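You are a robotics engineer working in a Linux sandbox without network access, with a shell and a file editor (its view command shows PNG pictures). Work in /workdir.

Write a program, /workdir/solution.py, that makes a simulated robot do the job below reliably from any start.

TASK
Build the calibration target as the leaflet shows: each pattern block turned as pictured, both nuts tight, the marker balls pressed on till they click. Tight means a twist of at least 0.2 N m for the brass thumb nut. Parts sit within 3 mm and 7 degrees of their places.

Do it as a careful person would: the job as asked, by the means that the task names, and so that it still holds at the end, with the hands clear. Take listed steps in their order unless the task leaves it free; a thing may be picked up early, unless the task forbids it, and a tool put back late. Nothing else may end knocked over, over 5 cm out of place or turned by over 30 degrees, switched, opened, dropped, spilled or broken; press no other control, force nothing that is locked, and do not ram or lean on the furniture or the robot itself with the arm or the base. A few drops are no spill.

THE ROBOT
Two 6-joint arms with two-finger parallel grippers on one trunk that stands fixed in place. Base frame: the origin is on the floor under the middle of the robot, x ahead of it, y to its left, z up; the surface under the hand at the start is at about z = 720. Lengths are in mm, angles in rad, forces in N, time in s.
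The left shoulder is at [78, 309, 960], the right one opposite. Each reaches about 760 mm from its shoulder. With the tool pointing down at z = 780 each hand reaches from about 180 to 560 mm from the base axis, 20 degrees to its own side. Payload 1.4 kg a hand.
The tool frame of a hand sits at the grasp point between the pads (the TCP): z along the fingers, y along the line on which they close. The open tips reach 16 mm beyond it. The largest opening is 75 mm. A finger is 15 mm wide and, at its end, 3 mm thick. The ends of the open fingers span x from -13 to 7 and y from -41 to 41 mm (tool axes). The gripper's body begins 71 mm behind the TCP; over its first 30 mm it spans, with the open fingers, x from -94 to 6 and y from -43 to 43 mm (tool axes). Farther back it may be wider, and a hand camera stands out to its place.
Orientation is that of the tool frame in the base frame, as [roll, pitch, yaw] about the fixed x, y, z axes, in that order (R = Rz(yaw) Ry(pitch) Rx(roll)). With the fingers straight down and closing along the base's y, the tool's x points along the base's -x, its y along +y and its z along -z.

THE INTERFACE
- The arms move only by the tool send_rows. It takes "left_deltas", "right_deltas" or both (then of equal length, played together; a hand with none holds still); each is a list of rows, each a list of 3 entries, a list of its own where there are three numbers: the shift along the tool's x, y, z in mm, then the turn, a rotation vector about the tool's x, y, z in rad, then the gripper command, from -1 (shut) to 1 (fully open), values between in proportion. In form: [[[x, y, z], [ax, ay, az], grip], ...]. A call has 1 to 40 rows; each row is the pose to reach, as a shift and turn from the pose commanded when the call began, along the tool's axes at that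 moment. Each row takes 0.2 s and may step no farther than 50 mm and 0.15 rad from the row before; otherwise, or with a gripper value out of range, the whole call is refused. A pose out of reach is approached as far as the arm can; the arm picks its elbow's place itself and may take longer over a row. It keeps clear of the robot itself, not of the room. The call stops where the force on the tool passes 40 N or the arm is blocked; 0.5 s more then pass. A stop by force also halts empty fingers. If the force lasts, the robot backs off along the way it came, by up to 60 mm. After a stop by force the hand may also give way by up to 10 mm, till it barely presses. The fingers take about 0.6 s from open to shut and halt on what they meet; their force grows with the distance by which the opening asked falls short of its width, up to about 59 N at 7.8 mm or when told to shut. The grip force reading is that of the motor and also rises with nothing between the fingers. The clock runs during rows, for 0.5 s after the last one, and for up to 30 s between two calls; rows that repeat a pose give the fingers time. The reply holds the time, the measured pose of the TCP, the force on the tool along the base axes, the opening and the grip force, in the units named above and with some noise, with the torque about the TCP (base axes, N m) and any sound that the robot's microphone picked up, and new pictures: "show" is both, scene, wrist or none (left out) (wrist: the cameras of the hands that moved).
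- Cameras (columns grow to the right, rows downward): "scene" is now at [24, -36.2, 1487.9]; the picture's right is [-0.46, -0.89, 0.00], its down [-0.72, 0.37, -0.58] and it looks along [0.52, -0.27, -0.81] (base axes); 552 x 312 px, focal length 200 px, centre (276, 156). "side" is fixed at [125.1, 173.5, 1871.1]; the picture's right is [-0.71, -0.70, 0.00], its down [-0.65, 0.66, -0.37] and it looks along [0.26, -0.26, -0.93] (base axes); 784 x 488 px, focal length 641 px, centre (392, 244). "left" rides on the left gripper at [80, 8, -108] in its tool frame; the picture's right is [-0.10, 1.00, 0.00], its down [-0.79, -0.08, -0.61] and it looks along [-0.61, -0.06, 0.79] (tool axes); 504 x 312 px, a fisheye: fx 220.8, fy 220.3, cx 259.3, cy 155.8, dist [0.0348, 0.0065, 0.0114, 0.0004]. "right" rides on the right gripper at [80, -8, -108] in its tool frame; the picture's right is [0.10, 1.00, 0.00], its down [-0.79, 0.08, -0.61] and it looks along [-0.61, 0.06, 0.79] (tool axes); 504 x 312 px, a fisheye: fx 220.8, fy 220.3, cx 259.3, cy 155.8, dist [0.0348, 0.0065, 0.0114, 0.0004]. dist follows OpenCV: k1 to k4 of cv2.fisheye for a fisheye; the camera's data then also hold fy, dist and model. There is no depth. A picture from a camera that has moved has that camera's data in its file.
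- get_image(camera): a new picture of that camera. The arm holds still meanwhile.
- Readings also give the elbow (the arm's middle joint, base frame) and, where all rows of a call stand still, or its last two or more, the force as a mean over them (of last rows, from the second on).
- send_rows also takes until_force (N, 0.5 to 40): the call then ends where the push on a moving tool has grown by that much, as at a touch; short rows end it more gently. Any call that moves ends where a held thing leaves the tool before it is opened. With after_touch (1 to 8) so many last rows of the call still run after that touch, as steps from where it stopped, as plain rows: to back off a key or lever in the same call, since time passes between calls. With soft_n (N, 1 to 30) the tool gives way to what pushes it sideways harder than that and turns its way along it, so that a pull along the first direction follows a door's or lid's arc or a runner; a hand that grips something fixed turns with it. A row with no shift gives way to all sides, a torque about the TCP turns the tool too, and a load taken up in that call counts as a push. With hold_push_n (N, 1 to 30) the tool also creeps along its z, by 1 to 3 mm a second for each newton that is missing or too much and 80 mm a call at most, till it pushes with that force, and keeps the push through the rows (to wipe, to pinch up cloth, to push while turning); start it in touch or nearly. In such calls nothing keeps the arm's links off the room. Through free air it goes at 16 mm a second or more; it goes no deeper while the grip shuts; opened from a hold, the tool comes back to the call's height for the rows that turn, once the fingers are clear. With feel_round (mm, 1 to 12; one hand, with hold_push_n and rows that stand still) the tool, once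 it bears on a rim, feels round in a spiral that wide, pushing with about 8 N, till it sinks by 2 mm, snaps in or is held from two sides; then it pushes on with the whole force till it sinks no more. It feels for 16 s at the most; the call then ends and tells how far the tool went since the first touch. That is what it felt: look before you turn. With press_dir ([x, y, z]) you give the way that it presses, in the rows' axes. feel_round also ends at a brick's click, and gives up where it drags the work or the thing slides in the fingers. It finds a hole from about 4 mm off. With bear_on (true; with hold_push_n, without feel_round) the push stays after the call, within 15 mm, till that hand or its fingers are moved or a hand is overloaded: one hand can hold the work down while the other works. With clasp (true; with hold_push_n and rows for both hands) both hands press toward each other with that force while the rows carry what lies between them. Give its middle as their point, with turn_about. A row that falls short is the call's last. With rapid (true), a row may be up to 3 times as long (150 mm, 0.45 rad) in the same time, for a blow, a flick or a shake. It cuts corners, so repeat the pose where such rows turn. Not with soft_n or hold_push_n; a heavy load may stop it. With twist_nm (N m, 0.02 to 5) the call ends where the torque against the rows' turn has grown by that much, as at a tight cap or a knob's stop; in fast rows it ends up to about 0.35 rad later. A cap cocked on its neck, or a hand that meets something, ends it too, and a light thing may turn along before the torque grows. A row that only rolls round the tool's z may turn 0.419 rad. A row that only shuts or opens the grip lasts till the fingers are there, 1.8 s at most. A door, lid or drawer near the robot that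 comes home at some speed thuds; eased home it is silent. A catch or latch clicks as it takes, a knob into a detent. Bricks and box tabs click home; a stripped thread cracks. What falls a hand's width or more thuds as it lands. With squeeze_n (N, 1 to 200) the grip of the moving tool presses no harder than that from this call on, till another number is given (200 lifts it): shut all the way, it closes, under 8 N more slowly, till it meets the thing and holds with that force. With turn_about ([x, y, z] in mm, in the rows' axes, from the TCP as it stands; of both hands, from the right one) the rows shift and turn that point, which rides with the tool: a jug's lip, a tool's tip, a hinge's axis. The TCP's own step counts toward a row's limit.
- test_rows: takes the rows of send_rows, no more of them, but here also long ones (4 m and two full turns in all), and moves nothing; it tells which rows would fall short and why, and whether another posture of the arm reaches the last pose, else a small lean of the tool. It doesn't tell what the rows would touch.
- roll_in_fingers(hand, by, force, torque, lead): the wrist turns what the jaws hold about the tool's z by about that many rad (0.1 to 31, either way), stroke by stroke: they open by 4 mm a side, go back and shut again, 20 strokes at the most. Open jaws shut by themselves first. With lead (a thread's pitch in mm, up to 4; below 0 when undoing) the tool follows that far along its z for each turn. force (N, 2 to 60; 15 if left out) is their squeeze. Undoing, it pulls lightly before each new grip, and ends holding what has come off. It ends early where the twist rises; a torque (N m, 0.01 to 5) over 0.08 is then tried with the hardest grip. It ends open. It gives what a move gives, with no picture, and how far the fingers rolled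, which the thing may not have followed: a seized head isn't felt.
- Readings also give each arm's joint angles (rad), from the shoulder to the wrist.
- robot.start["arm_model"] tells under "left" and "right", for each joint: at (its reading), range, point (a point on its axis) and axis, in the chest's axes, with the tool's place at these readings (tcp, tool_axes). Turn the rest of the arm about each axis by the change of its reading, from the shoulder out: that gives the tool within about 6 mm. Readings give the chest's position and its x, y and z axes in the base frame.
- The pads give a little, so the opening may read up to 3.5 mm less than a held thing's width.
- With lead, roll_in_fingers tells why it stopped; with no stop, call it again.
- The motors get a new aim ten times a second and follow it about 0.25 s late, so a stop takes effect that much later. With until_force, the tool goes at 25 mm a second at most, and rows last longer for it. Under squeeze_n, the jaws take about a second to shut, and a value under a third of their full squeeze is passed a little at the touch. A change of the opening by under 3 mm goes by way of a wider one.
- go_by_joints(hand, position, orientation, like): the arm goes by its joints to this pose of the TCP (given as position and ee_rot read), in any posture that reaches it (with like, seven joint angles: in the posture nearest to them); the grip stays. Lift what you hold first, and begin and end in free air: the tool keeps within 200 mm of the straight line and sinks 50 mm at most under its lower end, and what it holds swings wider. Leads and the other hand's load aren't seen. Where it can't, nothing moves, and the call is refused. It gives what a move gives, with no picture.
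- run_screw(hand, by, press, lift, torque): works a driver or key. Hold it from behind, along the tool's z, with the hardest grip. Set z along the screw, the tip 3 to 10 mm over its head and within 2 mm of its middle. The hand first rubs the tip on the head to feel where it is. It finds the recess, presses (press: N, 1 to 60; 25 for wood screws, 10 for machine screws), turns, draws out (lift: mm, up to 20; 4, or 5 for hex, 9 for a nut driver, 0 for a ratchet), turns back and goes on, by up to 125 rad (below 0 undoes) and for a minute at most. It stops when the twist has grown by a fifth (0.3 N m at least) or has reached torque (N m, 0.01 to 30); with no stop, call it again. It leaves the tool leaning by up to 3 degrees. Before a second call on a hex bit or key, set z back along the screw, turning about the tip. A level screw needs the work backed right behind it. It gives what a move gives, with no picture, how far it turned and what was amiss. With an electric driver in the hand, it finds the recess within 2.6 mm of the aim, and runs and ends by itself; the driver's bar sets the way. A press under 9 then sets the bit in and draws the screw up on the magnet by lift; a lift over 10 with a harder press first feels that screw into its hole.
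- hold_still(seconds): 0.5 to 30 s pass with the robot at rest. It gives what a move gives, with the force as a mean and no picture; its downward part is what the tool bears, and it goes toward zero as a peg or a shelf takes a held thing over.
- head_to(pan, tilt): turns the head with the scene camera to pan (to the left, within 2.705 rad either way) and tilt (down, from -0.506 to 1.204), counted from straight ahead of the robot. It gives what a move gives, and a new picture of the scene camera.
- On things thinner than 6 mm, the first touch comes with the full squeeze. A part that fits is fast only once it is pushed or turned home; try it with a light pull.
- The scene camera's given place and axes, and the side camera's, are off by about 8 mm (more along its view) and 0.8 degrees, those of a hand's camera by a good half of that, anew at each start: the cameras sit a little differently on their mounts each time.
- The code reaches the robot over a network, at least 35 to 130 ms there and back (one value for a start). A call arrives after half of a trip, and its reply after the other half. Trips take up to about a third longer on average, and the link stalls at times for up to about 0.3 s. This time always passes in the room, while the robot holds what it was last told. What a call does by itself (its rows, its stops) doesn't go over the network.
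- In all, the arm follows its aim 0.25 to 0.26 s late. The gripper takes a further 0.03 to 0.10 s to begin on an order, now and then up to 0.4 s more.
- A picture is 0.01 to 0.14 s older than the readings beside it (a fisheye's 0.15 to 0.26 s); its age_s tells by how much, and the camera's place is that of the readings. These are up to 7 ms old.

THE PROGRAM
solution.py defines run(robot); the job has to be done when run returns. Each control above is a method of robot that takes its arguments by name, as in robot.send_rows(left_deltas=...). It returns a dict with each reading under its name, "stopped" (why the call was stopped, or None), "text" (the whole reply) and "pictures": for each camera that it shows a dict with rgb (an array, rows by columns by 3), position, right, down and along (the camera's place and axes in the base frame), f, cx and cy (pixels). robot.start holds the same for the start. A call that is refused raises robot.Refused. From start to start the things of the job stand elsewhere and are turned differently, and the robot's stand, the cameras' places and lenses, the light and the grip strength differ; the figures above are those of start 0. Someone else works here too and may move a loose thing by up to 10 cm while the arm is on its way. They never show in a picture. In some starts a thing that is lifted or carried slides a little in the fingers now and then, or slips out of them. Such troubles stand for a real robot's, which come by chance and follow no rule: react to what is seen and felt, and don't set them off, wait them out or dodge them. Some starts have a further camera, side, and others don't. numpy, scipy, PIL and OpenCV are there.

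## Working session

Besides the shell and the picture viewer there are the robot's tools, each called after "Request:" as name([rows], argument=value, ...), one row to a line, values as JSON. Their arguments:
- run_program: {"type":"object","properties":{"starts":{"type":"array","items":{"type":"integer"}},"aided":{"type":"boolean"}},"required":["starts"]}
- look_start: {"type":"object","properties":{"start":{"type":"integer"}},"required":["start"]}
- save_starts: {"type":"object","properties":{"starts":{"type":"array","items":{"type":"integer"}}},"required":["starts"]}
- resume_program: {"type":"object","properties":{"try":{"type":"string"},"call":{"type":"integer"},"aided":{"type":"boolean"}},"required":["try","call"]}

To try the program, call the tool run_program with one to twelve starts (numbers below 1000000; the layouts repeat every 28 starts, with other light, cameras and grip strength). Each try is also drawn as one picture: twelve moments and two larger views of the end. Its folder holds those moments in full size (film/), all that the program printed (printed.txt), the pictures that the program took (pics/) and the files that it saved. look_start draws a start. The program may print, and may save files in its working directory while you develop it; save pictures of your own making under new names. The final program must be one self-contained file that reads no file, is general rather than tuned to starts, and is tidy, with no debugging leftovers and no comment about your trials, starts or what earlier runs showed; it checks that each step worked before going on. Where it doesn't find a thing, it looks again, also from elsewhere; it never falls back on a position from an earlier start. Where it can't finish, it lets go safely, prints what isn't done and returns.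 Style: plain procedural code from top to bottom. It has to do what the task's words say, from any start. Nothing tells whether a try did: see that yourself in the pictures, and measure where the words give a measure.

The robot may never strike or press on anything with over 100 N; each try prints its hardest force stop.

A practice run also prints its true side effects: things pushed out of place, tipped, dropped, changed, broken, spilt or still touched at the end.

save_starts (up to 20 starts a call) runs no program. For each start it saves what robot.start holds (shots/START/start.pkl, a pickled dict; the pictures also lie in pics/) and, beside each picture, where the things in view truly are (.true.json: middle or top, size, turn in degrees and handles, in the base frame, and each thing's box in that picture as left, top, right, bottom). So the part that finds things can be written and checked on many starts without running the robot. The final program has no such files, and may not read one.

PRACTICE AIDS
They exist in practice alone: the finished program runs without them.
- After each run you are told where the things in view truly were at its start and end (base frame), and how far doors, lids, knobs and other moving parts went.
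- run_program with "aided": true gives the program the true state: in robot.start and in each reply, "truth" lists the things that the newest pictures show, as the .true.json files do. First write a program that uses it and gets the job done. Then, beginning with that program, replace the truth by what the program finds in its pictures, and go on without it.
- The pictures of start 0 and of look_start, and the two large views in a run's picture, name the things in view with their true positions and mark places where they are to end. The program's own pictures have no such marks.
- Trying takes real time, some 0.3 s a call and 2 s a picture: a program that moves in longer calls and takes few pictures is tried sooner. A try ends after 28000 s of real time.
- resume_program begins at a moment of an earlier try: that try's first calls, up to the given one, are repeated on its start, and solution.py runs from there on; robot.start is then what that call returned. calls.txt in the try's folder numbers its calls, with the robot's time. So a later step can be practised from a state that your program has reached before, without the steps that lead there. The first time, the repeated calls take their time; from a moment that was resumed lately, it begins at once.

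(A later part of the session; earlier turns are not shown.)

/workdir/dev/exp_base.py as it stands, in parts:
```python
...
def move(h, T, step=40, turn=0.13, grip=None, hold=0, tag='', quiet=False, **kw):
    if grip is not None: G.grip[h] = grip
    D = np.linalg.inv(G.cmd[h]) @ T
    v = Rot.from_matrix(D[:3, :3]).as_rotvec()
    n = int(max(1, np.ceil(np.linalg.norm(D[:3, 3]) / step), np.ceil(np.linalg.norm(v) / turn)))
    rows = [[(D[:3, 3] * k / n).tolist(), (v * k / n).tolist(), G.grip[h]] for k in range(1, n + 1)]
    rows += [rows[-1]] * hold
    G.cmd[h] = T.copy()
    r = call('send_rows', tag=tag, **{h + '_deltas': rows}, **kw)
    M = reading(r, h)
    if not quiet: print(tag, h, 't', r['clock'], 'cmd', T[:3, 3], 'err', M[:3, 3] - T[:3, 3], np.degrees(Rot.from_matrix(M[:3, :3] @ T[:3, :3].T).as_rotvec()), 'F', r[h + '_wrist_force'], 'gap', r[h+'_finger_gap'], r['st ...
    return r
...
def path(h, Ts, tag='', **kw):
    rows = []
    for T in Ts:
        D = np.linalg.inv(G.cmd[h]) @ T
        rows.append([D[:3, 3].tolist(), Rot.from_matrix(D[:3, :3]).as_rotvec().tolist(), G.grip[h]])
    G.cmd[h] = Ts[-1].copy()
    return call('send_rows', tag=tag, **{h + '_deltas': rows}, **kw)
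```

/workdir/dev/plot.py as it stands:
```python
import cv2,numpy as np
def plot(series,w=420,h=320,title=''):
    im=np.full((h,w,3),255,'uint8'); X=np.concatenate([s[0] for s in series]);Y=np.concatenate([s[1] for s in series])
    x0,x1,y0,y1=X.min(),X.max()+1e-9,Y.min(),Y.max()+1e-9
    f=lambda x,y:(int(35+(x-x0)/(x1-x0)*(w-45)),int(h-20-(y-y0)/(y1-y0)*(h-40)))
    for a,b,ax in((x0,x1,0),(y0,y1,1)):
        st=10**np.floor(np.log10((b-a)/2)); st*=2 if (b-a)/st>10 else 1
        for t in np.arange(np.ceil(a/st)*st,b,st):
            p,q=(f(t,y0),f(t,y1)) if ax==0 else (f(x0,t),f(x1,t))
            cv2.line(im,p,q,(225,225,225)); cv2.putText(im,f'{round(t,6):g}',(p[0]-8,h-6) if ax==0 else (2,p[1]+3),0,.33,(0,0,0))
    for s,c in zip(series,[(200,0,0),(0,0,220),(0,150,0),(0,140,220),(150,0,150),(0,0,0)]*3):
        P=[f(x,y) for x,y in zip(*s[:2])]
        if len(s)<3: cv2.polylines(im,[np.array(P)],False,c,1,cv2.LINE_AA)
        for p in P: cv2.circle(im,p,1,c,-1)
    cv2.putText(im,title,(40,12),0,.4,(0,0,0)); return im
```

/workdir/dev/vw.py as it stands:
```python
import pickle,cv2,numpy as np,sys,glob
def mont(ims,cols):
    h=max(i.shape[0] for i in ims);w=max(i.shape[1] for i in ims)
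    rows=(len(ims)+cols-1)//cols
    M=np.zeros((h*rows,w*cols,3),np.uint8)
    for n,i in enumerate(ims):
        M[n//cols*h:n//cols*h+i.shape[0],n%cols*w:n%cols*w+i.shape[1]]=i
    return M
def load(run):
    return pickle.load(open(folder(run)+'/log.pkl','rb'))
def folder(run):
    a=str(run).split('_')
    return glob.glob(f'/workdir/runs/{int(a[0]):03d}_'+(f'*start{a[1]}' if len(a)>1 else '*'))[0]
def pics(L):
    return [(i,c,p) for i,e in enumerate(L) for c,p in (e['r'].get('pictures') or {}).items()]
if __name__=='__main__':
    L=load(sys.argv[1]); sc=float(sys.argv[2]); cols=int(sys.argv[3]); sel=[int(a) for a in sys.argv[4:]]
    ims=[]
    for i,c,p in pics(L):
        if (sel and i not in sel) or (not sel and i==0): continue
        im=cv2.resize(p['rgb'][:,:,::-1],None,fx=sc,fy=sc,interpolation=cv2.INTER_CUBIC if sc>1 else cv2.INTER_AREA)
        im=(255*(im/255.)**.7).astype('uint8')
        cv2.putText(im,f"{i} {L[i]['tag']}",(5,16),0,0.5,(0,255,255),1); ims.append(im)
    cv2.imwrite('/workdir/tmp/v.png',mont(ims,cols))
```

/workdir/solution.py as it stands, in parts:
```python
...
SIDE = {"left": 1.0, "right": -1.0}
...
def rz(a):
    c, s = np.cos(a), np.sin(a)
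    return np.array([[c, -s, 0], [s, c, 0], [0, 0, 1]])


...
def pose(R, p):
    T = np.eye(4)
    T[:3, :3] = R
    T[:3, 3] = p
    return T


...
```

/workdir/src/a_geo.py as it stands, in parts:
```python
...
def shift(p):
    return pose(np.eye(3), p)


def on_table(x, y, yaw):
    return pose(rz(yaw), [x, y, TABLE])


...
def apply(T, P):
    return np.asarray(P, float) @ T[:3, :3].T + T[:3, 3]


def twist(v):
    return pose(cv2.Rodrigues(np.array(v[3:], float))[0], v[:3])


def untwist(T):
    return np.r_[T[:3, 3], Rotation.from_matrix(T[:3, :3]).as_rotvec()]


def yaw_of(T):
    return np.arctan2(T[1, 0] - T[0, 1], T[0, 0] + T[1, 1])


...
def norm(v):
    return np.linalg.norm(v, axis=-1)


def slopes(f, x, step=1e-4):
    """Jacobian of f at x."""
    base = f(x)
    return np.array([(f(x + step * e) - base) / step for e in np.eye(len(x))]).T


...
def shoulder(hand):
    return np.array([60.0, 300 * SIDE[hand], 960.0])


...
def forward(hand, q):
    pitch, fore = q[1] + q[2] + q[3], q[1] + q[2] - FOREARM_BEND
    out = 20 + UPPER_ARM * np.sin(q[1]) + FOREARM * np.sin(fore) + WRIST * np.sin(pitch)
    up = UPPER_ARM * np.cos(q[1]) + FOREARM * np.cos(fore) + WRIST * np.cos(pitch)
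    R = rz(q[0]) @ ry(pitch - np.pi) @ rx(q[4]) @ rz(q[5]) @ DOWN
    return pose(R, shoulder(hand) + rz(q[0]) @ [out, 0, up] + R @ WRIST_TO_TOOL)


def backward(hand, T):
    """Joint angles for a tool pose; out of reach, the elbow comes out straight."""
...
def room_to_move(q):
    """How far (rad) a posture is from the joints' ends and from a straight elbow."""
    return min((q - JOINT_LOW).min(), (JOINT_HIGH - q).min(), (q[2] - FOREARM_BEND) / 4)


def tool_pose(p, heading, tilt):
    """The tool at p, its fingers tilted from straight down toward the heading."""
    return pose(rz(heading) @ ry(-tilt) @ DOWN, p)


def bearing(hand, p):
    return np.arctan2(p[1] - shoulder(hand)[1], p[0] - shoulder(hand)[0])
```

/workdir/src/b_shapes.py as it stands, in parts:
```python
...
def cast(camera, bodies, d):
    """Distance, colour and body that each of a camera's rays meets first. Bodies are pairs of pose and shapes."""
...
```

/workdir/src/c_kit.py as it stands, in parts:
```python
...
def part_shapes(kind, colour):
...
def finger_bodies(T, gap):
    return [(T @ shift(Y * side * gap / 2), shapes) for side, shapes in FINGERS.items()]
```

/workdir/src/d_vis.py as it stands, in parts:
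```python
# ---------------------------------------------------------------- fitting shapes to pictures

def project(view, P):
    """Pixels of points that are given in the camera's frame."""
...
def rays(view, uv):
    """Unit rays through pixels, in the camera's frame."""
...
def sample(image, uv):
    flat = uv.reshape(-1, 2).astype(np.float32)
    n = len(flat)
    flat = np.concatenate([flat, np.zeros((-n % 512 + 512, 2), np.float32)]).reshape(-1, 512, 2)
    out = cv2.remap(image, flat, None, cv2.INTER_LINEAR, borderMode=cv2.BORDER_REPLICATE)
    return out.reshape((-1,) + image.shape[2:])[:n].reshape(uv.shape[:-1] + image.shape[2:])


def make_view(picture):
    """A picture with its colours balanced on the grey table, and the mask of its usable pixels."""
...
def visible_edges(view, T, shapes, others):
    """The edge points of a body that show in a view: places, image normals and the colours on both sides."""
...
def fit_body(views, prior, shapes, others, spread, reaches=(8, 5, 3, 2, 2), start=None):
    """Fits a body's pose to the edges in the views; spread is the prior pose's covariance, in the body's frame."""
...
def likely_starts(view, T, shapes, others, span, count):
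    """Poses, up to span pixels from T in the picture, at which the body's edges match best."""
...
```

```bash
cd /workdir && cat > src/e_arm.py <<'EOF'
# ---------------------------------------------------------------- where the hands truly are

CAMERA_MOUNT = {"left": [80.2, 7.73, -107.3, -0.4965, -0.547, 1.6014],
                "right": [79.47, -8.01, -106.97, -0.5337, -0.4834, 1.4151]}
ARM_ERRORS = [0.015, 0.02, 0.03, 0.05, 0.05, 0.05, 0.02, 0.02, 0.03, 2, 2, 2, 0.01, 0.01, 0.01]
SLOT = {"left": slice(0, 15), "right": slice(15, 30), "plate": slice(30, 33), "rack": slice(33, 36)}
JOINT_PLAY = np.array([0.004, 0.001, 0.001, 0.002, 0.003, 0.003])
JOINT_LAG = np.array([0.0045, 0.018, 0.010, 0.010, 0.010, 0.006])
JOINT_STIFFNESS = np.array([80e3, 80e3, 80e3, 10e3, 10e3, 10e3])


def true_pose(hand, q, errors):
    """The tool's pose at joint readings q, given the joints' offsets, their sag and the tool's own offset."""
    e = errors[SLOT[hand]]
    wrist = np.sin(q[1] + q[2] + q[3])
    elbow = np.sin(q[1] + q[2] - FOREARM_BEND) + 0.3 * wrist
    sag = np.r_[0, e[6:9] * [(elbow + 1.6 * np.sin(q[1])) / 2, elbow, wrist], 0, 0]
    return forward(hand, q + e[:6] + sag) @ twist(e[9:])


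def joints_for(arm, T):
    """The joint readings at which the tool truly is at T."""
    goal = backward(arm.name, T)
    q = goal.copy()
    if room_to_move(goal) > 0:
        for _ in range(2):
            q += goal - backward(arm.name, true_pose(arm.name, q, job.errors))
    return q


def place_of(thing):
    return thing.local if thing.on is None else place_of(thing.on) @ thing.local


def put(thing, T, on=None):
    """Notes that a thing is at T and moves with what it is on."""
    thing.on, thing.local = on, T if on is None else inv(place_of(on)) @ T


def take_readings(reply):
    job.reply = reply
    for arm in job.arms.values():
        R = Rotation.from_euler("xyz", reply[arm.name + "_ee_rot"]).as_matrix()
        arm.joints = backward(arm.name, pose(R, reply[arm.name + "_position"]))
        arm.local = true_pose(arm.name, arm.joints, job.errors)
        arm.gap = reply[arm.name + "_finger_gap"]


def set_up(robot):
    job.robot, job.things = robot, []
    job.errors, job.doubt = np.zeros(36), np.diag(np.r_[ARM_ERRORS, ARM_ERRORS, np.zeros(6)] ** 2)
    job.arms = {hand: Record(name=hand, on=None, mount=twist(CAMERA_MOUNT[hand]), opening=75.0,
                             lag=JOINT_LAG.copy(), lead=np.zeros(6)) for hand in SIDE}
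    take_readings(robot.start)
    for arm in job.arms.values():
        arm.command = forward(arm.name, arm.joints)


# ---------------------------------------------------------------- moving

def between(A, B, share):
    turn = untwist(inv(A) @ B)
    return A @ twist(turn * share)


def send(arm, postures, **options):
    """Plays joint postures as rows of a fifth of a second; too long a step is split up."""
    poses, last = [], arm.command
    for q in postures:
        T = forward(arm.name, q)
        step = untwist(inv(last) @ T)
        n = int(max(norm(step[:3]) / 48, norm(step[3:]) / 0.14)) + 1
        poses += [between(last, T, (k + 1) / n) for k in range(n)]
        last = T
    for first in range(0, len(poses), 40):
        steps = [untwist(inv(arm.command) @ T) for T in poses[first:first + 40]]
        rows = [[v[:3].tolist(), v[3:].tolist(), arm.opening / 37.5 - 1] for v in steps]
        take_readings(job.robot.send_rows(**{arm.name + "_deltas": rows}, **options))
        arm.command = poses[first:first + 40][-1]
        if job.reply["stopped"]:
            print("STOP", job.reply["stopped"])
            return False
    return True


def follow(arm, postures, rest=3, **options):
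    """Runs through postures, leading each joint by the angle that its friction holds it back."""
    rows, anchor = [], arm.joints.copy()
    for q in postures:
        moved = np.abs(q - anchor) > 0.0007
        arm.lead = np.where(moved, np.sign(q - anchor), arm.lead)
        anchor = np.where(moved, q, anchor)
        rows.append(q + arm.lead * arm.lag)
    return send(arm, rows + rows[-1:] * rest, **options)


def line(arm, A, B, step):
    way = untwist(inv(A) @ B)
    n = int(max(norm(way[:3]), 300 * norm(way[3:])) / step) + 1
    return [joints_for(arm, between(A, B, (k + 1) / n)) for k in range(n)]


def glide(arm, T, step=10.0, rest=3, **options):
    return follow(arm, line(arm, arm.local, T, step), rest, **options)


def swing(arm, T, rest=3):
    """Goes to T by the joints, easing in and out."""
    goal = joints_for(arm, T)
    way = untwist(inv(arm.local) @ T)
    n = int(max(norm(way[:3]) / 30, norm(way[3:]) / 0.09)) + 2
    shares = (1 - np.cos(np.pi * np.arange(1, n + 1) / n)) / 2
    return follow(arm, [arm.joints + (goal - arm.joints) * s for s in shares], rest)


def set_fingers(arm, opening, **options):
    arm.opening = float(np.clip(opening, 0, 75))
    return send(arm, [backward(arm.name, arm.command)], **options)


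EOF
cat > src/f_see.py <<'EOF'
# ---------------------------------------------------------------- looking

def look(arm):
    view = make_view(job.robot.get_image(camera=arm.name)["pictures"][arm.name])
    view.arm, view.joints, view.pose = arm, arm.joints, arm.local @ arm.mount
    return view


def bodies_but(*left_out):
    bodies = [(place_of(t), t.shapes) for t in job.things if not any(t is other for other in left_out)]
    return bodies + [body for arm in job.arms.values() for body in finger_bodies(arm.local, arm.gap)]


def moved_shapes(shapes, by):
    return [Record(**{**vars(part), "centre": part.centre + by}) for part in shapes]


def calibrate_mount(arm, views):
    """Finds the camera's place on the hand from the outlines of the open fingers."""
    shapes = [part for side in FINGERS for part in moved_shapes(FINGERS[side], Y * side * arm.gap / 2)]
    nominal = twist(CAMERA_MOUNT[arm.name])
    views = [Record(**{**vars(view), "pose": nominal}) for view in views]
    fit = fit_body(views, np.eye(4), shapes, [], np.diag([4, 4, 4, 0.005, 0.005, 0.005]) ** 2, (18, 12, 8, 5, 3, 2, 2))
    arm.mount = inv(fit.pose) @ nominal
    return fit


def sighting(view, thing, errors, play=0.0):
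    """The plate's or rack's pose in a camera's frame, as the estimated errors have it."""
    camera = true_pose(view.arm.name, view.joints + play, errors) @ view.arm.mount
    return inv(camera) @ on_table(*errors[SLOT[thing.kind]])


def sighting_doubt(view, thing, seen):
    """A sighting's miss, its Jacobian by the estimated errors, and its covariance from the joints' play."""
    H = slopes(lambda e: untwist(inv(seen) @ sighting(view, thing, e)), job.errors)
    G = slopes(lambda play: untwist(inv(seen) @ sighting(view, thing, job.errors, play)), np.zeros(6)) * JOINT_PLAY
    return untwist(inv(seen) @ sighting(view, thing, job.errors)), H, G @ G.T + np.diag([0.3] * 3 + [0.001] * 3) ** 2


def loosen(thing, distance, turn):
    """Allows for the plate or rack having moved."""
    slot = SLOT[thing.kind]
    job.doubt[slot, slot] += np.diag([distance, distance, turn]) ** 2


def learn_from(view, thing, fit):
    """Kalman update of the arm's errors and the landmark's place."""
    seen = inv(view.pose) @ fit.pose
    miss, H, noise = sighting_doubt(view, thing, seen)
    total = H @ job.doubt @ H.T + noise + 2 * np.linalg.inv(fit.info + 1e-6 * np.eye(6))
    gain = job.doubt @ H.T @ np.linalg.inv(total)
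    fit.surprise = np.sqrt(miss @ np.linalg.solve(total, miss))
    job.errors = job.errors - gain @ miss
    job.doubt = job.doubt - gain @ total @ gain.T
    take_readings(job.reply)
    view.pose = true_pose(view.arm.name, view.joints, job.errors) @ view.arm.mount
    fit.pose = view.pose @ seen


def see_landmark(view, thing, learn=True):
    """Fits the plate or the rack near where it is expected."""
    seen = sighting(view, thing, job.errors)
    _, H, noise = sighting_doubt(view, thing, seen)
    spread = 4 * (H @ job.doubt @ H.T + noise)
    prior, others = view.pose @ seen, bodies_but(thing)
    span = np.sqrt(np.trace(spread[:3, :3])) / norm(seen[:3, 3]) * view.focal[0]
    starts = likely_starts(view, prior, thing.shapes, others, int(min(span, 45)), 4) if span > 9 else [prior]
    fit = max((fit_body([view], prior, thing.shapes, others, spread, start=T) for T in starts), key=lambda f: f.count * f.share)
    fit.surprise = 0
    fit.good = fit.share > 0.55 and fit.count > 100
    if fit.good:
        if learn:
            learn_from(view, thing, fit)
        put(thing, fit.pose)
    return fit


def new_thing(kind, colour, T, on=None):
    shapes = {"plate": plate_shapes, "rack": rack_shapes}[kind]() if kind in SLOT else part_shapes(kind, colour)
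    thing = Record(kind=kind, colour=colour, shapes=shapes)
    put(thing, T, on)
    job.things.append(thing)
    return thing


STANDING = np.diag([8, 8, 1.5, 0.006, 0.006, 0.15]) ** 2
HELD = np.diag([3, 2, 3, 0.03, 0.06, 0.03]) ** 2


def see_part(views, thing, spread, reaches=(8, 5, 3, 2, 2)):
    fit = fit_body(views, place_of(thing), thing.shapes, bodies_but(thing), spread, reaches)
    fit.good = fit.share > 0.5 and fit.count > 12
    if fit.good:
        put(thing, fit.pose, thing.on)
    return fit


EOF
cat > dev/xb.py <<'EOF'
# ---- experiment harness (not part of the final program)
import pickle, time, os, sys
np.set_printoptions(precision=2, suppress=True, linewidth=200)
LOG = []
class Logged:
    def __init__(s, robot):
        s.robot = robot; s.start = robot.start; s.Refused = robot.Refused
        LOG.append(dict(name='start', tag='', kw={}, r=robot.start))
    def __getattr__(s, name):
        def f(**kw):
            r = getattr(s.robot, name)(**kw)
            LOG.append(dict(name=name, tag=getattr(job, 'tag', ''), kw=kw, r=r))
            if r.get('truth'): job.truth = r['truth']
            extra = [l for l in r['text'].split('\n') if l and not l.startswith(('clock', 'left_', 'right_', 'chest', 'head pan', 'right joints allow', 'left joints allow'))]
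            if extra and name != 'get_image': print('  #%d' % (len(LOG) - 1), ' | '.join(extra)[:400])
            return r
        return f
def checkpoint(name):
    st = {k: v for k, v in vars(job).items() if k != 'robot'}
    st['ncalls'] = getattr(job, 'ncalls', 0) + len(LOG) - 1
    pickle.dump(st, open(f'/workdir/tmp/ck_{name}.pkl', 'wb')); print('CHECKPOINT', name, 'call', st['ncalls'])
def restore(name):
    vars(job).update(pickle.load(open(f'/workdir/tmp/ck_{name}.pkl', 'rb')))
def show(T):
    v = untwist(T); return np.r_[v[:3], np.degrees(v[3:])].round(1)
def overlay(view, name, things=None, sc=2):
    im = cv2.resize(np.clip(view.image[:, :, ::-1] * 1.3, 0, 255).astype('uint8'), None, fx=sc, fy=sc, interpolation=cv2.INTER_CUBIC)
    for t in (job.things if things is None else things):
        e = visible_edges(view, place_of(t), t.shapes, bodies_but(t))
        for u, v in (project(view, apply(inv(view.pose) @ place_of(t), e.P)) + .5) * sc - .5:
            cv2.circle(im, (int(round(u)), int(round(v))), 0, (0, 0, 255), -1)
    cv2.imwrite(f'o_{name}.png', im)
def from_truth(plate_xy):
    tr = job.robot.start['truth']
    job.plate = new_thing('plate', 'plate', on_table(*plate_xy, 0)); job.errors[SLOT['plate']] = [*plate_xy, 0]; loosen(job.plate, 10, .01)
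    b = np.array([t['centre'][:2] for t in tr if t['name'].startswith('black')][0], float)
    r = np.mean([t['centre'][:2] for t in tr if t['name'].startswith('red')], 0)
    a = np.arctan2(*(r - b)[::-1]) - np.pi / 2
    T = on_table(*b, a) @ shift([-RACK_ROW, 2 * RACK_PITCH, 0])
    job.rack = new_thing('rack', 'wood', T); job.errors[SLOT['rack']] = [*T[:2, 3], a]; loosen(job.rack, 1, .005)
    for k, c in enumerate(RACK_ORDER):
        new_thing('post', c, T @ shift([RACK_ROW, (k - 2) * RACK_PITCH, RACK_TOP]), job.rack)
        new_thing('ball', 'pearl', T @ shift([-RACK_ROW, (k - 2) * RACK_PITCH, RACK_TOP]), job.rack)
    for t in tr:
        c = t['name'].split()[0]; T = on_table(*t['centre'][:2], np.radians(t['yaw'] + 90))
        if 'block' in t['name']: new_thing('block', c, T)
        if c == 'striped': new_thing('bar', 'white', T)
        if c == 'round': new_thing('level', 'lime', T)
        if c == 'brass': new_thing('nut', 'brass', T)
def get(kind, colour=None, n=0):
    return [t for t in job.things if t.kind == kind and colour in (None, t.colour)][n]
def run(robot):
    set_up(Logged(robot))
    try:
        main()
    finally:
        pickle.dump(LOG, open('log.pkl', 'wb'))
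EOF
cat > dev/x1.py <<'EOF'
def survey():
    for h, arm in job.arms.items():
        views = [look(arm)]
        f = calibrate_mount(arm, views); print(h, 'mount', f.share, f.count, show(f.pose))
        P = place_of(job.plate)[:3, 3] if h == 'right' else (place_of(job.plate)[:3, 3] * .6 + place_of(job.rack)[:3, 3] * .4)
        a = bearing(h, P); home = arm.local.copy()
        for r, z, da, yaw, tilt in [(430, 930, 0, 0, .7), (520, 900, 0, 0, .65), (540, 890, -.1, .8, .5), (540, 890, .1, -.8, .5), (460, 880, 0, 0, .25), (330, 860, 0, 0, .6)]:
            p = shoulder(h) + rz(a + da) @ [r, 0, z - 960]
            T = tool_pose(p, a + yaw, tilt)
            if room_to_move(joints_for(arm, T)) < .02: print('unreachable', r, z); continue
            swing(arm, T, rest=4)
            e = show(inv(T) @ arm.local)
            v = look(arm); views.append(v); t0 = time.process_time()
            for t in (job.plate, job.rack):
                f = see_landmark(v, t); print(h, t.kind, round(f.share, 2), f.count, round(f.surprise, 1), show(f.pose), e, round(time.process_time() - t0, 2))
            overlay(v, f'{h}{len(views)}')
        swing(arm, home)
        print(job.errors[SLOT[h]][:9] * 1000, job.errors[SLOT[h]][9:] * [1, 1, 1, 1e3, 1e3, 1e3])
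def main():
    from_truth((541, -100))
    survey()
    checkpoint('a')
EOF
cat > mk.sh <<'EOF'
#!/bin/bash
cat /workdir/src/[a-f]_*.py /workdir/dev/xb.py "$@" > /workdir/solution.py
EOF
chmod +x mk.sh; ./mk.sh dev/x1.py; python3 -c "import solution"
```

```text
(no output)
```

Request:
run_program(starts=[0], aided=true)

```text
start 0: the program ran to its end; ended at 55 s after 28 calls; force stops 0; side effects: none; picture: runs/010_start0/film.png
truly, at the start (base frame, mm): green pattern block middle [347.0, -465.0, 732.0], turned 56.0 degrees; white pattern block middle [650.0, -399.0, 732.0], turned 141.0 degrees; orange pattern block middle [371.0, -94.0, 732.0], turned -137.0 degrees; purple pattern block middle [461.0, -332.0, 732.0], turned -144.0 degrees; yellow pattern block middle [353.0, -226.0, 732.0], turned 154.0 degrees; striped scale bar middle [311.0, 26.0, 727.0], turned 96.0 degrees; round bubble level middle [518.0, -382.0, 729.0], turned 163.0 degrees; blue marker post middle [594.0, 195.0, 773.0], turned -2.0 degrees; red marker post middle [597.0, 301.0, 761.0], turned -2.0 degrees; black marker post middle [590.0, 89.0, 786.0], turned -2.0 degrees; red marker post middle [596.0, 248.0, 761.0], turned -2.0 degrees; blue marker post middle [592.0, 142.0, 773.0], turned -2.0 degrees; brass thumb nut middle [348.0, -158.0, 728.0], turned -36.0 degrees; brass thumb nut middle [561.0, -293.0, 728.0], turned -4.0 degrees; marker ball middle [534.0, 303.0, 744.0], turned -2.0 degrees; marker ball middle [532.0, 250.0, 744.0], turned -2.0 degrees
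truly, at the end (base frame, mm): green pattern block middle [347.0, -465.0, 732.0], turned 56.0 degrees; white pattern block middle [650.0, -399.0, 732.0], turned 141.0 degrees; orange pattern block middle [371.0, -94.0, 732.0], turned -137.0 degrees; purple pattern block middle [461.0, -332.0, 732.0], turned -144.0 degrees; yellow pattern block middle [353.0, -226.0, 732.0], turned 154.0 degrees; striped scale bar middle [311.0, 26.0, 727.0], turned 96.0 degrees; round bubble level middle [518.0, -382.0, 729.0], turned 163.0 degrees; blue marker post middle [594.0, 195.0, 773.0], turned -2.0 degrees; red marker post middle [597.0, 301.0, 761.0], turned -2.0 degrees; black marker post middle [590.0, 89.0, 786.0], turned -2.0 degrees; red marker post middle [596.0, 248.0, 761.0], turned -2.0 degrees; blue marker post middle [592.0, 142.0, 773.0], turned -2.0 degrees; brass thumb nut middle [348.0, -158.0, 728.0], turned -36.0 degrees; brass thumb nut middle [561.0, -293.0, 728.0], turned -4.0 degrees; marker ball middle [534.0, 303.0, 744.0], turned -2.0 degrees; marker ball middle [532.0, 250.0, 744.0], turned -2.0 degrees
98 537 1.3 [ 547.9 -105.3  720.1    0.1   -0.1    0.1] [ 3.4  1.9  2.4 -0.5  0.6  0. ] 0.15
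left rack 0.91 89 0 [568.2 191.8 720.1   0.3  -0.   -2. ] [ 3.4  1.9  2.4 -0.5  0.6  0. ] 0.23
left plate 0.98 646 2.2 [ 546.8 -106.8  720.4    0.     0.    -0.4] [ 2.2  0.5  2.3 -0.4  0.1  0.3] 0.58
left rack 0.91 165 3.3 [563.6 194.8 720.3   0.1   0.1  -2. ] [ 2.2  0.5  2.3 -0.4  0.1  0.3] 0.65
left plate 0.99 398 2.0 [ 546.3 -101.7  719.3   -0.     0.1    0.3] [ 6.7 -2.5  9.1  1.3  0.8 -0.8] 0.12
left rack 0.95 72 0 [564.4 196.3 719.7  -0.   -0.   -1.6] [ 6.7 -2.5  9.1  1.3  0.8 -0.8] 0.16
left plate 0.99 428 1.3 [ 545.3 -102.4  719.8    0.    -0.2    0.1] [-0.2 -0.3  0.3 -0.2 -0.3  0.2] 0.08
left rack 0.99 206 1.6 [564.3 195.3 720.5   0.2   0.1  -2. ] [-0.2 -0.3  0.3 -0.2 -0.3  0.2] 0.12
left plate 0.94 267 1.4 [546.5 -99.8 720.6  -0.   -0.2   0.4] [-1.3 -0.3 -1.8  0.3 -0.4 -0.6] 0.12
left rack 0.98 196 2.7 [565.4 196.7 719.5  -0.1   0.1  -1.7] [-1.3 -0.3 -1.8  0.3 -0.4 -0.6] 0.17
[  8.27 -26.68  25.06 -29.56 -48.3  -72.55  17.76 -12.59  10.02] [ 2.   -0.14 -1.16 -4.22 -0.3   3.42]
right mount 0.8494623655913979 158 [-0.3 -5.8  6.  -0.5 -0.   0.3]
right plate 0.97 378 0.5 [ 544.7 -101.6  720.    -0.     0.     0.2] [-0.3 -1.3 -2.2  0.3 -0.3 -0.3] 0.27
right rack 0.99 137 0.9 [564.4 196.1 719.8   0.1   0.1  -1.9] [-0.3 -1.3 -2.2  0.3 -0.3 -0.3] 0.3
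right plate 1.0 317 1.0 [ 544.2 -102.7  720.     0.2    0.     0.2] [ 2.6  1.2  1.7 -0.4  0.5 -0.2] 0.06
right rack 0.99 150 0.3 [564.2 195.3 720.    0.    0.1  -2. ] [ 2.6  1.2  1.7 -0.4  0.5 -0.2] 0.1
right plate 0.99 467 1.1 [ 544.9 -103.7  720.1    0.     0.    -0.1] [ 0.9  1.5  2.1 -0.4  0.1  0.1] 0.3
right rack 0.99 98 0 [565.9 193.2 720.3   0.1  -0.   -2.3] [ 0.9  1.5  2.1 -0.4  0.1  0.1] 0.34
right plate 0.97 466 0.9 [ 544.2 -102.5  720.3    0.1   -0.     0.1] [ 5.2 -2.3  6.6  0.9  0.7 -0.6] 0.11
right rack 1.0 75 0 [565.3 195.3 719.8   0.1   0.2  -2.2] [ 5.2 -2.3  6.6  0.9  0.7 -0.6] 0.14
right plate 0.98 759 1.6 [ 544.1 -103.8  719.9    0.2    0.1   -0.1] [ 1.3  0.6  0.4 -0.1 -0.1  0. ] 0.13
right rack 0.97 115 0.8 [565.8 194.4 720.    0.    0.1  -2.3] [ 1.3  0.6  0.4 -0.1 -0.1  0. ] 0.17
right plate 0.99 521 0.9 [ 544.5 -103.2  719.9    0.    -0.1   -0.1] [-1.1  0.5  0.  -0.5 -0.5 -0.1] 0.12
right rack 0.95 99 0 [566.8 194.4 719.8  -0.    0.   -2.3] [-1.1  0.5  0.  -0.5 -0.5 -0.1] 0.16
[  3.62  -7.43   2.6   -9.47 -26.95 -12.49   5.04   2.49   2.66] [-0.24 -0.41 -0.97 -1.06 -0.67  0.98]
CHECKPOINT a call 28
```

```bash
cd /workdir && cat > dev/xs.py <<'EOF'
def tr(name):
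    return [(t['centre'], t['yaw'], t.get('tilt')) for t in job.truth if name in t['name']]
def force(arm):
    return np.array(job.reply.get(arm.name + '_mean force') or job.reply[arm.name + '_wrist_force'])
def pick(arm, thing, turn, tilt, height, opening, squeeze=25, tag='', dx=0):
    job.tag = 'pick' + tag
    arm.opening = opening
    def goal(up):
        T = place_of(thing); p = T[:3, 3]
        heading = turn + (yaw_of(T) if thing.kind in ('bar', 'block') else bearing(arm.name, p))
        return tool_pose(p + Z * (height + up), heading, tilt) @ shift([dx, 0, -10])
    print('room', room_to_move(joints_for(arm, goal(0))), room_to_move(joints_for(arm, goal(90))))
    swing(arm, goal(90))
    v = look(arm); f = see_part([v], thing, STANDING, (14, 8, 5, 3, 2)); print(' far', round(f.share, 2), f.count, show(f.pose))
    for up in (25, 0):
        glide(arm, goal(up), 8 if up else 4)
        v = look(arm); f = see_part([v], thing, STANDING); print(' near', round(f.share, 2), f.count, show(f.pose), 'err', show(inv(goal(up)) @ arm.local))
    overlay(v, 'pick' + tag + '0')
    set_fingers(arm, 0, squeeze_n=squeeze)
    v = look(arm); f = see_part([v], thing, STANDING); print(' shut', arm.gap, round(f.share, 2), f.count, show(f.pose))
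    put(thing, place_of(thing), arm); a = thing.local.copy()
    glide(arm, shift(Z * 70) @ arm.local)
    v = look(arm); f = see_part([v], thing, HELD); print(' held', arm.gap, round(f.share, 2), f.count, show(inv(a) @ thing.local))
    overlay(v, 'pick' + tag + '1')
def observe(arm, thing, seat, tag='', learn=False, pic=False):
    job.tag = tag
    v = look(arm); loosen(job.plate, .5, .003); g = see_landmark(v, job.plate, learn); a = thing.local.copy()
    f = see_part([v], thing, HELD)
    e = show(inv(place_of(job.plate) @ seat) @ place_of(thing))
    print(f' {tag} #{len(LOG)-1} pl {g.share:.2f}/{g.count}', show(g.pose)[[0, 1, 2, 5]], f'part {f.share:.2f}/{f.count} err', e, 'F', force(arm).round(1), arm.gap)
    if pic: overlay(v, tag)
    return e
def hand_for(thing, seat):
    return place_of(job.plate) @ seat @ inv(thing.local)
def jac(arm, q, point):
    T = true_pose(arm.name, q, job.errors); A = shift(point); B = inv(T) @ A
    return slopes(lambda x: untwist(inv(A) @ true_pose(arm.name, x, job.errors) @ B), q)
def pushed(arm, T, point, wrench):
    q = joints_for(arm, T); tau = jac(arm, q, point).T @ np.array(wrench, float)
    return q + tau / JOINT_STIFFNESS
EOF
cat > dev/x2.py <<'EOF'
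def main():
    restore('a'); arm = job.arms['right']; bar = get('bar')
    pick(arm, bar, -np.pi / 2, 0, 10, 45, 40, 'bar')
    seat = pose(rz(np.pi), [-8, 0, DECK])
    swing(arm, hand_for(bar, seat @ shift(Z * 70)))
    observe(arm, bar, seat, 'b70', True, True)
    for up in (45, 38, 36):
        glide(arm, hand_for(bar, seat @ shift(Z * up)), 3)
        observe(arm, bar, seat, 'b%d' % up, False, True); print(tr('bar'))
    checkpoint('b')
EOF
./mk.sh dev/xs.py dev/x2.py; cat runs/010_start0/calls.txt | tail -3; head -12 runs/010_start0/printed.txt
```

```text
26 51.2 s send_rows
27 51.3 s get_image
28 54.5 s send_rows
left mount 0.9056603773584906 144 [-7.5  4.5  3.3  0.1 -0.2 -0. ]
left plate 0.99 407 1.8 [ 546.5 -105.2  720.5    0.    -0.1    0.2] [-0.2 -3.9 -2.2  1.  -0.2  0.1] 0.34
left rack 0.93 94 0 [565.4 192.4 721.1   0.2   0.   -1.9] [-0.2 -3.9 -2.2  1.  -0.2  0.1] 0.39
left plate 0.98 537 1.3 [ 547.9 -105.3  720.1    0.1   -0.1    0.1] [ 3.4  1.9  2.4 -0.5  0.6  0. ] 0.15
left rack 0.91 89 0 [568.2 191.8 720.1   0.3  -0.   -2. ] [ 3.4  1.9  2.4 -0.5  0.6  0. ] 0.23
left plate 0.98 646 2.2 [ 546.8 -106.8  720.4    0.     0.    -0.4] [ 2.2  0.5  2.3 -0.4  0.1  0.3] 0.58
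left rack 0.91 165 3.3 [563.6 194.8 720.3   0.1   0.1  -2. ] [ 2.2  0.5  2.3 -0.4  0.1  0.3] 0.65
left plate 0.99 398 2.0 [ 546.3 -101.7  719.3   -0.     0.1    0.3] [ 6.7 -2.5  9.1  1.3  0.8 -0.8] 0.12
left rack 0.95 72 0 [564.4 196.3 719.7  -0.   -0.   -1.6] [ 6.7 -2.5  9.1  1.3  0.8 -0.8] 0.16
left plate 0.99 428 1.3 [ 545.3 -102.4  719.8    0.    -0.2    0.1] [-0.2 -0.3  0.3 -0.2 -0.3  0.2] 0.08
left rack 0.99 206 1.6 [564.3 195.3 720.5   0.2   0.1  -2. ] [-0.2 -0.3  0.3 -0.2 -0.3  0.2] 0.12
left plate 0.94 267 1.4 [546.5 -99.8 720.6  -0.   -0.2   0.4] [-1.3 -0.3 -1.8  0.3 -0.4 -0.6] 0.12
```

Request:
resume_program(try="010_start0", call=28, aided=true)

```text
start 0: the program ran to its end; ended at 81 s after 18 calls; force stops 0; side effects: cal bar is still touched; picture: runs/011_start0/film.png
truly, at the start (base frame, mm): green pattern block middle [347.0, -465.0, 732.0], turned 56.0 degrees; white pattern block middle [650.0, -399.0, 732.0], turned 141.0 degrees; orange pattern block middle [371.0, -94.0, 732.0], turned -137.0 degrees; purple pattern block middle [461.0, -332.0, 732.0], turned -144.0 degrees; yellow pattern block middle [353.0, -226.0, 732.0], turned 154.0 degrees; striped scale bar middle [311.0, 26.0, 727.0], turned 96.0 degrees; round bubble level middle [518.0, -382.0, 729.0], turned 163.0 degrees; blue marker post middle [594.0, 195.0, 773.0], turned -2.0 degrees; red marker post middle [597.0, 301.0, 761.0], turned -2.0 degrees; black marker post middle [590.0, 89.0, 786.0], turned -2.0 degrees; red marker post middle [596.0, 248.0, 761.0], turned -2.0 degrees; blue marker post middle [592.0, 142.0, 773.0], turned -2.0 degrees; brass thumb nut middle [348.0, -158.0, 728.0], turned -36.0 degrees; brass thumb nut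 middle [561.0, -293.0, 728.0], turned -4.0 degrees; marker ball middle [534.0, 303.0, 744.0], turned -2.0 degrees; marker ball middle [532.0, 250.0, 744.0], turned -2.0 degrees
truly, at the end (base frame, mm): green pattern block middle [347.0, -465.0, 732.0], turned 56.0 degrees; white pattern block middle [650.0, -399.0, 732.0], turned 141.0 degrees; orange pattern block middle [371.0, -94.0, 732.0], turned -137.0 degrees; purple pattern block middle [461.0, -332.0, 732.0], turned -144.0 degrees; yellow pattern block middle [353.0, -226.0, 732.0], turned 154.0 degrees; striped scale bar middle [533.0, -101.0, 773.0], turned 90.0 degrees; round bubble level middle [518.0, -382.0, 729.0], turned 163.0 degrees; blue marker post middle [594.0, 195.0, 773.0], turned -2.0 degrees; red marker post middle [597.0, 301.0, 761.0], turned -2.0 degrees; black marker post middle [590.0, 89.0, 786.0], turned -2.0 degrees; red marker post middle [596.0, 248.0, 761.0], turned -2.0 degrees; blue marker post middle [592.0, 142.0, 773.0], turned -2.0 degrees; brass thumb nut middle [348.0, -158.0, 728.0], turned -36.0 degrees; brass thumb nut middle [561.0, -293.0, 728.0], turned -4.0 degrees; marker ball middle [534.0, 303.0, 744.0], turned -2.0 degrees; marker ball middle [532.0, 250.0, 744.0], turned -2.0 degrees
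room 0.3020060327102406 0.2782857494360393
 far 1.0 378 [ 312.2   27.   720.5   -0.1    0.2 -173.7]
 near 1.0 431 [ 314.1   25.4  720.7   -0.2    0.2 -174.1] err [ 1.1  2.3  2.9 -0.2  0.7 -0.4]
 near 0.96 403 [ 313.8   26.   720.3   -0.3    0.5 -174. ] err [ 2.5  2.5  2.6 -0.4  0.   0.3]
 shut 21.3 0.94 344 [ 312.3   25.6  720.6   -0.4    0.4 -174. ]
 held 21.3 0.87 322 [ 0.4 -0.2 -0.2 -0.2 -1.4 -0.1]
 b70 #12 pl 0.98/716 [ 543.8 -103.6  720.    -0.2] part 0.82/301 err [ 1.1  4.1 66.4  1.5  0.4 -0.5] F [-1.8 -0.5  0.7] 21.3
 b45 #14 pl 0.98/774 [ 544.9 -102.5  720.4   -0.1] part 0.84/305 err [ 0.1  0.4 44.5 -0.3 -0.   0. ] F [ 3.3  1.6 -0.5] 21.3
[([533.0, -101.0, 786.0], 90.0, 1)]
 b38 #16 pl 1.00/811 [ 543.7 -100.7  720.3    0.1] part 0.82/299 err [ 3.   2.3 27.8  0.3 -1.2  0. ] F [-1.1 -1.  -0.2] 21.3
[([530.0, -102.0, 769.0], 90.0, 0)]
 b36 #18 pl 0.99/825 [ 544.  -100.4  720.9    0.1] part 0.82/300 err [ 0.7  0.6 31.7  0.1 -0.3 -0. ] F [ 4.8  2.1 -1.9] 21.3
[([533.0, -101.0, 773.0], 90.0, 1)]
CHECKPOINT b call 46
```

```bash
cd /workdir && cat > dev/mo.py <<'EOF'
import sys,cv2; sys.path.insert(0,'/workdir/dev')
from vw import *
# mo.py RUN scale cols [x0,y0,x1,y1] names...
f=folder(sys.argv[1]); sc=float(sys.argv[2]); cols=int(sys.argv[3]); a=sys.argv[4:]; crop=None
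if ',' in a[0]: crop=[int(x) for x in a.pop(0).split(',')]
ims=[]; L=None
for n in a:
    if n.isdigit():
        L=L or load(sys.argv[1]); im=list(L[int(n)]['r']['pictures'].values())[0]['rgb'][:,:,::-1]; im=(255*(im/255.)**.7).astype('uint8'); k=1
    else: im=cv2.imread(f'{f}/o_{n}.png'); k=2
    if crop: im=im[crop[1]*k:crop[3]*k,crop[0]*k:crop[2]*k]
    im=cv2.resize(im,None,fx=sc/k,fy=sc/k,interpolation=cv2.INTER_CUBIC if sc>k else cv2.INTER_AREA)
    cv2.putText(im,n,(5,16),0,0.5,(0,255,255),1); ims.append(im)
cv2.imwrite('/workdir/tmp/v.png',mont(ims,cols))
EOF
python3 dev/mo.py 11 1.5 2 pickbar1 b70 14 b36
```

```text
(no output)
```

View /workdir/tmp/v.png

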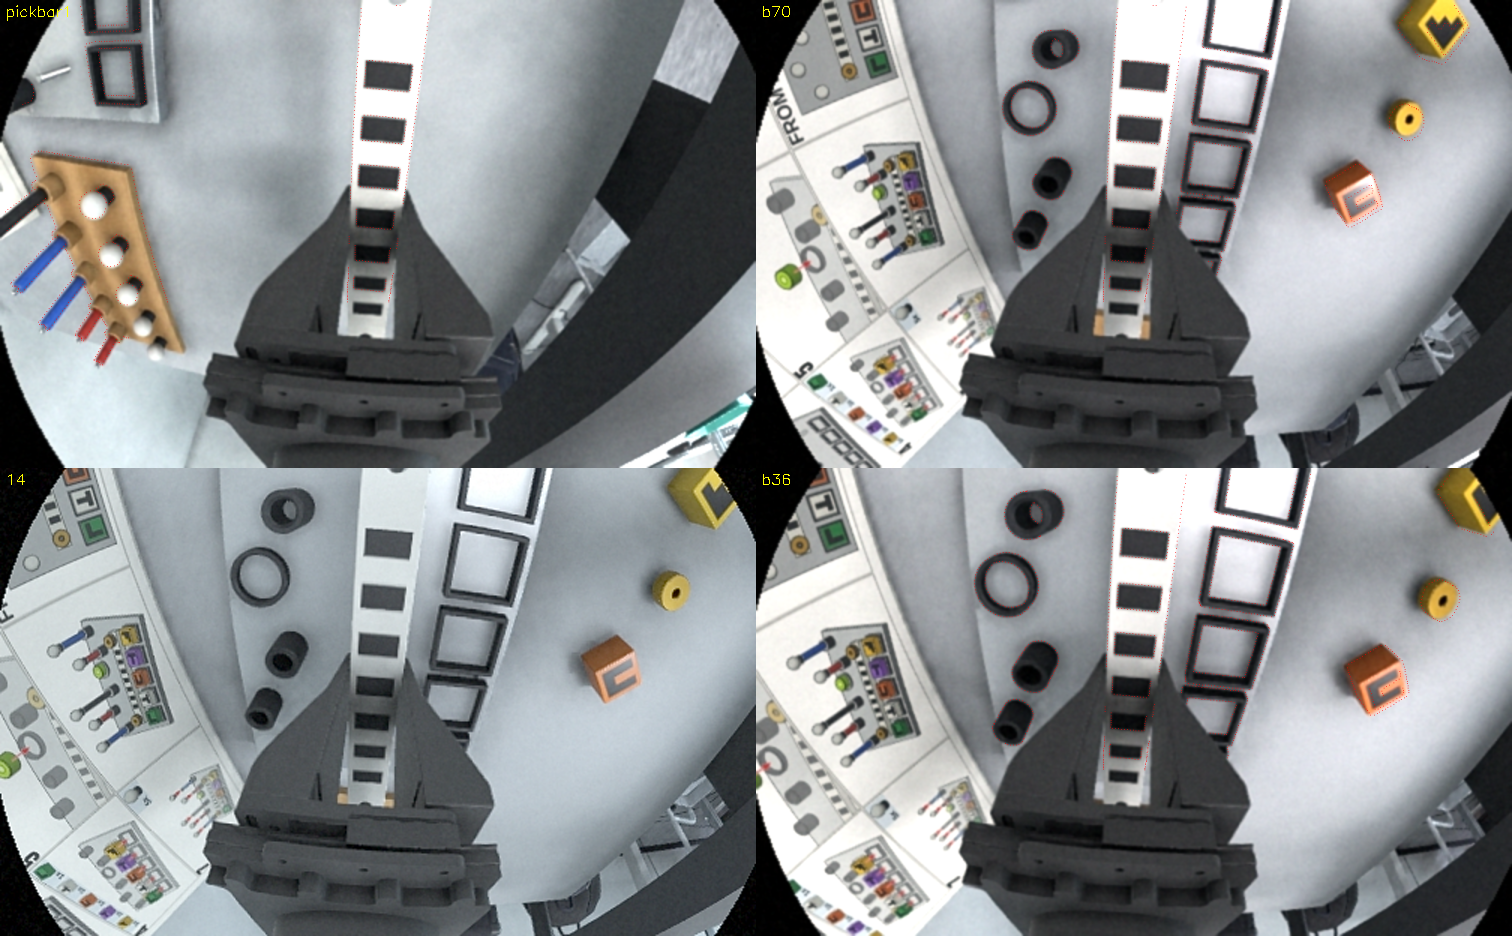

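```bash
cd /workdir && cat > dev/lib.py <<'EOF'
import glob,sys,pickle
for f in sorted(glob.glob('/workdir/src/*.py')): exec(open(f).read())
sys.path.insert(0,'/workdir/dev')
from vw import load,mont,pics,folder
from plot import plot
np.set_printoptions(precision=2,suppress=True,linewidth=200)
def reading(r,h): return pose(Rotation.from_euler('xyz', r[h + '_ee_rot']).as_matrix(), r[h + '_position'])
def track(runs,h):
    L=load(runs[0])
    for r in runs[1:]: L=L+load(r)[1:]
    C=reading(L[0]['r'],h); out=[]
    for e in L[1:]:
        rows=e['kw'].get(h+'_deltas')
        if rows:
            Q=[backward(h,C@twist(r[0]+r[1])) for r in rows]; C=C@twist(rows[-1][0]+rows[-1][1])
            out.append((e['tag'],np.array(Q),backward(h,reading(e['r'],h)),e['r']))
    return out
EOF
python3 - <<'EOF'
exec(open('dev/lib.py').read())
np.set_printoptions(precision=0)
o=track([10,11],'right'); p=o[0]
for e in o[1:]:
    print(e[0].ljust(8),len(e[1]),'dcmd',(e[1][-1]-p[1][-1])*1e3,'dq',(e[2]-p[2])*1e3,'lag',(e[1][-1]-e[2])*1e3); p=e
EOF
```

```text
         9 dcmd [   4.  441. -486.  139.   38.    9.] dq [   6.  420. -472.  124.   29.    7.] lag [  4.  13. -10.   7.   3.   2.]
         14 dcmd [-174.  415. -767.  696.  407.  902.] dq [-165.  413. -764.  694.  405.  898.] lag [ -5.  15. -13.   9.   6.   6.]
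         23 dcmd [  332.     8.   -16.    12.  -827. -1812.] dq [  322.    22.   -22.    18.  -810. -1797.] lag [  5.   1.  -8.   2. -11.  -9.]
         15 dcmd [-172. -327.  559. -217.  426.  913.] dq [-161. -315.  556. -215.  406.  897.] lag [ -5. -11.  -5.  -0.   9.   7.]
         10 dcmd [  -1. -708. 1165. -804.    1.    0.] dq [  -5. -704. 1153. -803.   11.    5.] lag [ -1. -15.   6.  -1.  -1.   2.]
         12 dcmd [-239.  373. -838. 1098.  -13. -166.] dq [-238.  347. -817. 1091.  -14. -158.] lag [ -2.  10. -14.   7.  -1.  -6.]
pickbar  23 dcmd [ 839.  424. -220. -224.   14.  859.] dq [ 833.  423. -228. -214.   12.  849.] lag [ 4. 11. -6. -3.  1.  4.]
pickbar  11 dcmd [ -10.  112.   93. -185.  -20.    6.] dq [  -3.  113.   78. -174.  -14.    6.] lag [ -3.  11.   9. -13.  -5.   5.]
pickbar  9 dcmd [ -6.  51.  14. -65.  20. -13.] dq [ -5.  45.  25. -76.  10.  -7.] lag [-4. 17. -3. -2.  5. -1.]
pickbar  1 dcmd [0. 0. 0. 0. 0. 0.] dq [-0.  2. -5.  2. -2. -1.] lag [-4. 15.  2. -4.  7. -1.]
pickbar  11 dcmd [  -1. -166.  -72.  207.    3.   -5.] dq [  -3. -130.  -65.  201.    8.   -4.] lag [ -1. -22.  -4.   2.   2.  -2.]
pickbar  13 dcmd [ -502.   592. -1128.   544.   -70.   398.] dq [ -500.   570. -1142.   552.   -57.   393.] lag [ -3.  -0.  10.  -7. -11.   3.]
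b70      11 dcmd [  -4.  -68.  183. -141.   47.   14.] dq [  -5.  -49.  179. -140.   34.   14.] lag [ -2. -19.  14.  -8.   2.   3.]
b45      6 dcmd [  9.  47.   3. -16. -17. -11.] dq [  5.  19.  30. -28.  -4.  -1.] lag [  2.   9. -13.   4. -11.  -8.]
b38      6 dcmd [  6. -55.  48. -31.  -4.  -2.] dq [  2. -20.  21. -19.  -4.  -4.] lag [  5. -27.  13.  -9. -11.  -6.]
```

```bash
cd /workdir && cat >> dev/lib.py <<'EOF'
def restore(name):
    vars(job).update(pickle.load(open(f'/workdir/tmp/ck_{name}.pkl', 'rb')))
def views_of(run):
    L=load(run)
    for i,e in enumerate(L):
        if 'left_position' in e['r']: take_readings(e['r'])
        if e['name']=='get_image' and e['kw']['camera'] in SIDE:
            arm=job.arms[e['kw']['camera']]; v=make_view(e['r']['pictures'][arm.name]); v.arm,v.joints,v.pose=arm,arm.joints,arm.local@arm.mount; v.i=i; v.tag=e['tag']
            yield v
def upright(v,T,w=16,z0=-4,z1=44,k=6):
    """picture mapped on the vertical plane through T's origin that faces the camera"""
    eye=(inv(T)@v.pose)[:3,3]; u=np.cross(Z,eye); u/=norm(u)
    a,b=np.meshgrid(np.arange(-w,w,1/k)+.5/k,np.arange(z1,z0,-1/k)-.5/k)
    im=sample(v.image,project(v,apply(inv(v.pose)@T,a[...,None]*u+b[...,None]*Z)))
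    im=np.clip(im[:,:,::-1]*1.3,0,255).astype('uint8').copy()
    for z in range(0,z1,5): y=int((z1-z)*k); cv2.line(im,(0,y),(int(w*k*(.7 if z%10==0 else .5)),y),(0,0,255))
    for z in range(0,z1,2): im[int((z1-z)*k),w*k]=(0,0,255)
    cv2.putText(im,f'{v.i} d{norm(eye):.0f} e{np.degrees(np.arcsin(eye[2]/norm(eye))):.0f} a{np.degrees(np.arctan2(eye[1],eye[0])):.0f}',(2,12),0,.4,(0,255,255)); return im
EOF
python3 - <<'EOF'
exec(open('dev/lib.py').read())
restore('a'); out=[]
for run in (10,11):
  for v in views_of(run):
    f=see_landmark(v,job.plate,False)
    if not f.good or (run==11 and v.i>10): continue
    for s in STUDS:
        T=f.pose@shift([*s,DECK]); eye=(inv(T)@v.pose)[:3,3]
        uv=project(v,apply(inv(v.pose)@T,[[0,0,0],[0,0,30]]))
        if sample(v.free,uv).min()>.9 and np.isinf(cast(v.pose,finger_bodies(v.arm.local,75),rays(v,uv))[0]).all(): out.append((norm(eye)**2/norm(eye[:2]),upright(v,T)))
out.sort(key=lambda a:a[0]); cv2.imwrite('tmp/v.png',mont([o[1] for o in out[:14]],7))
EOF
```

```text
(no output)
```

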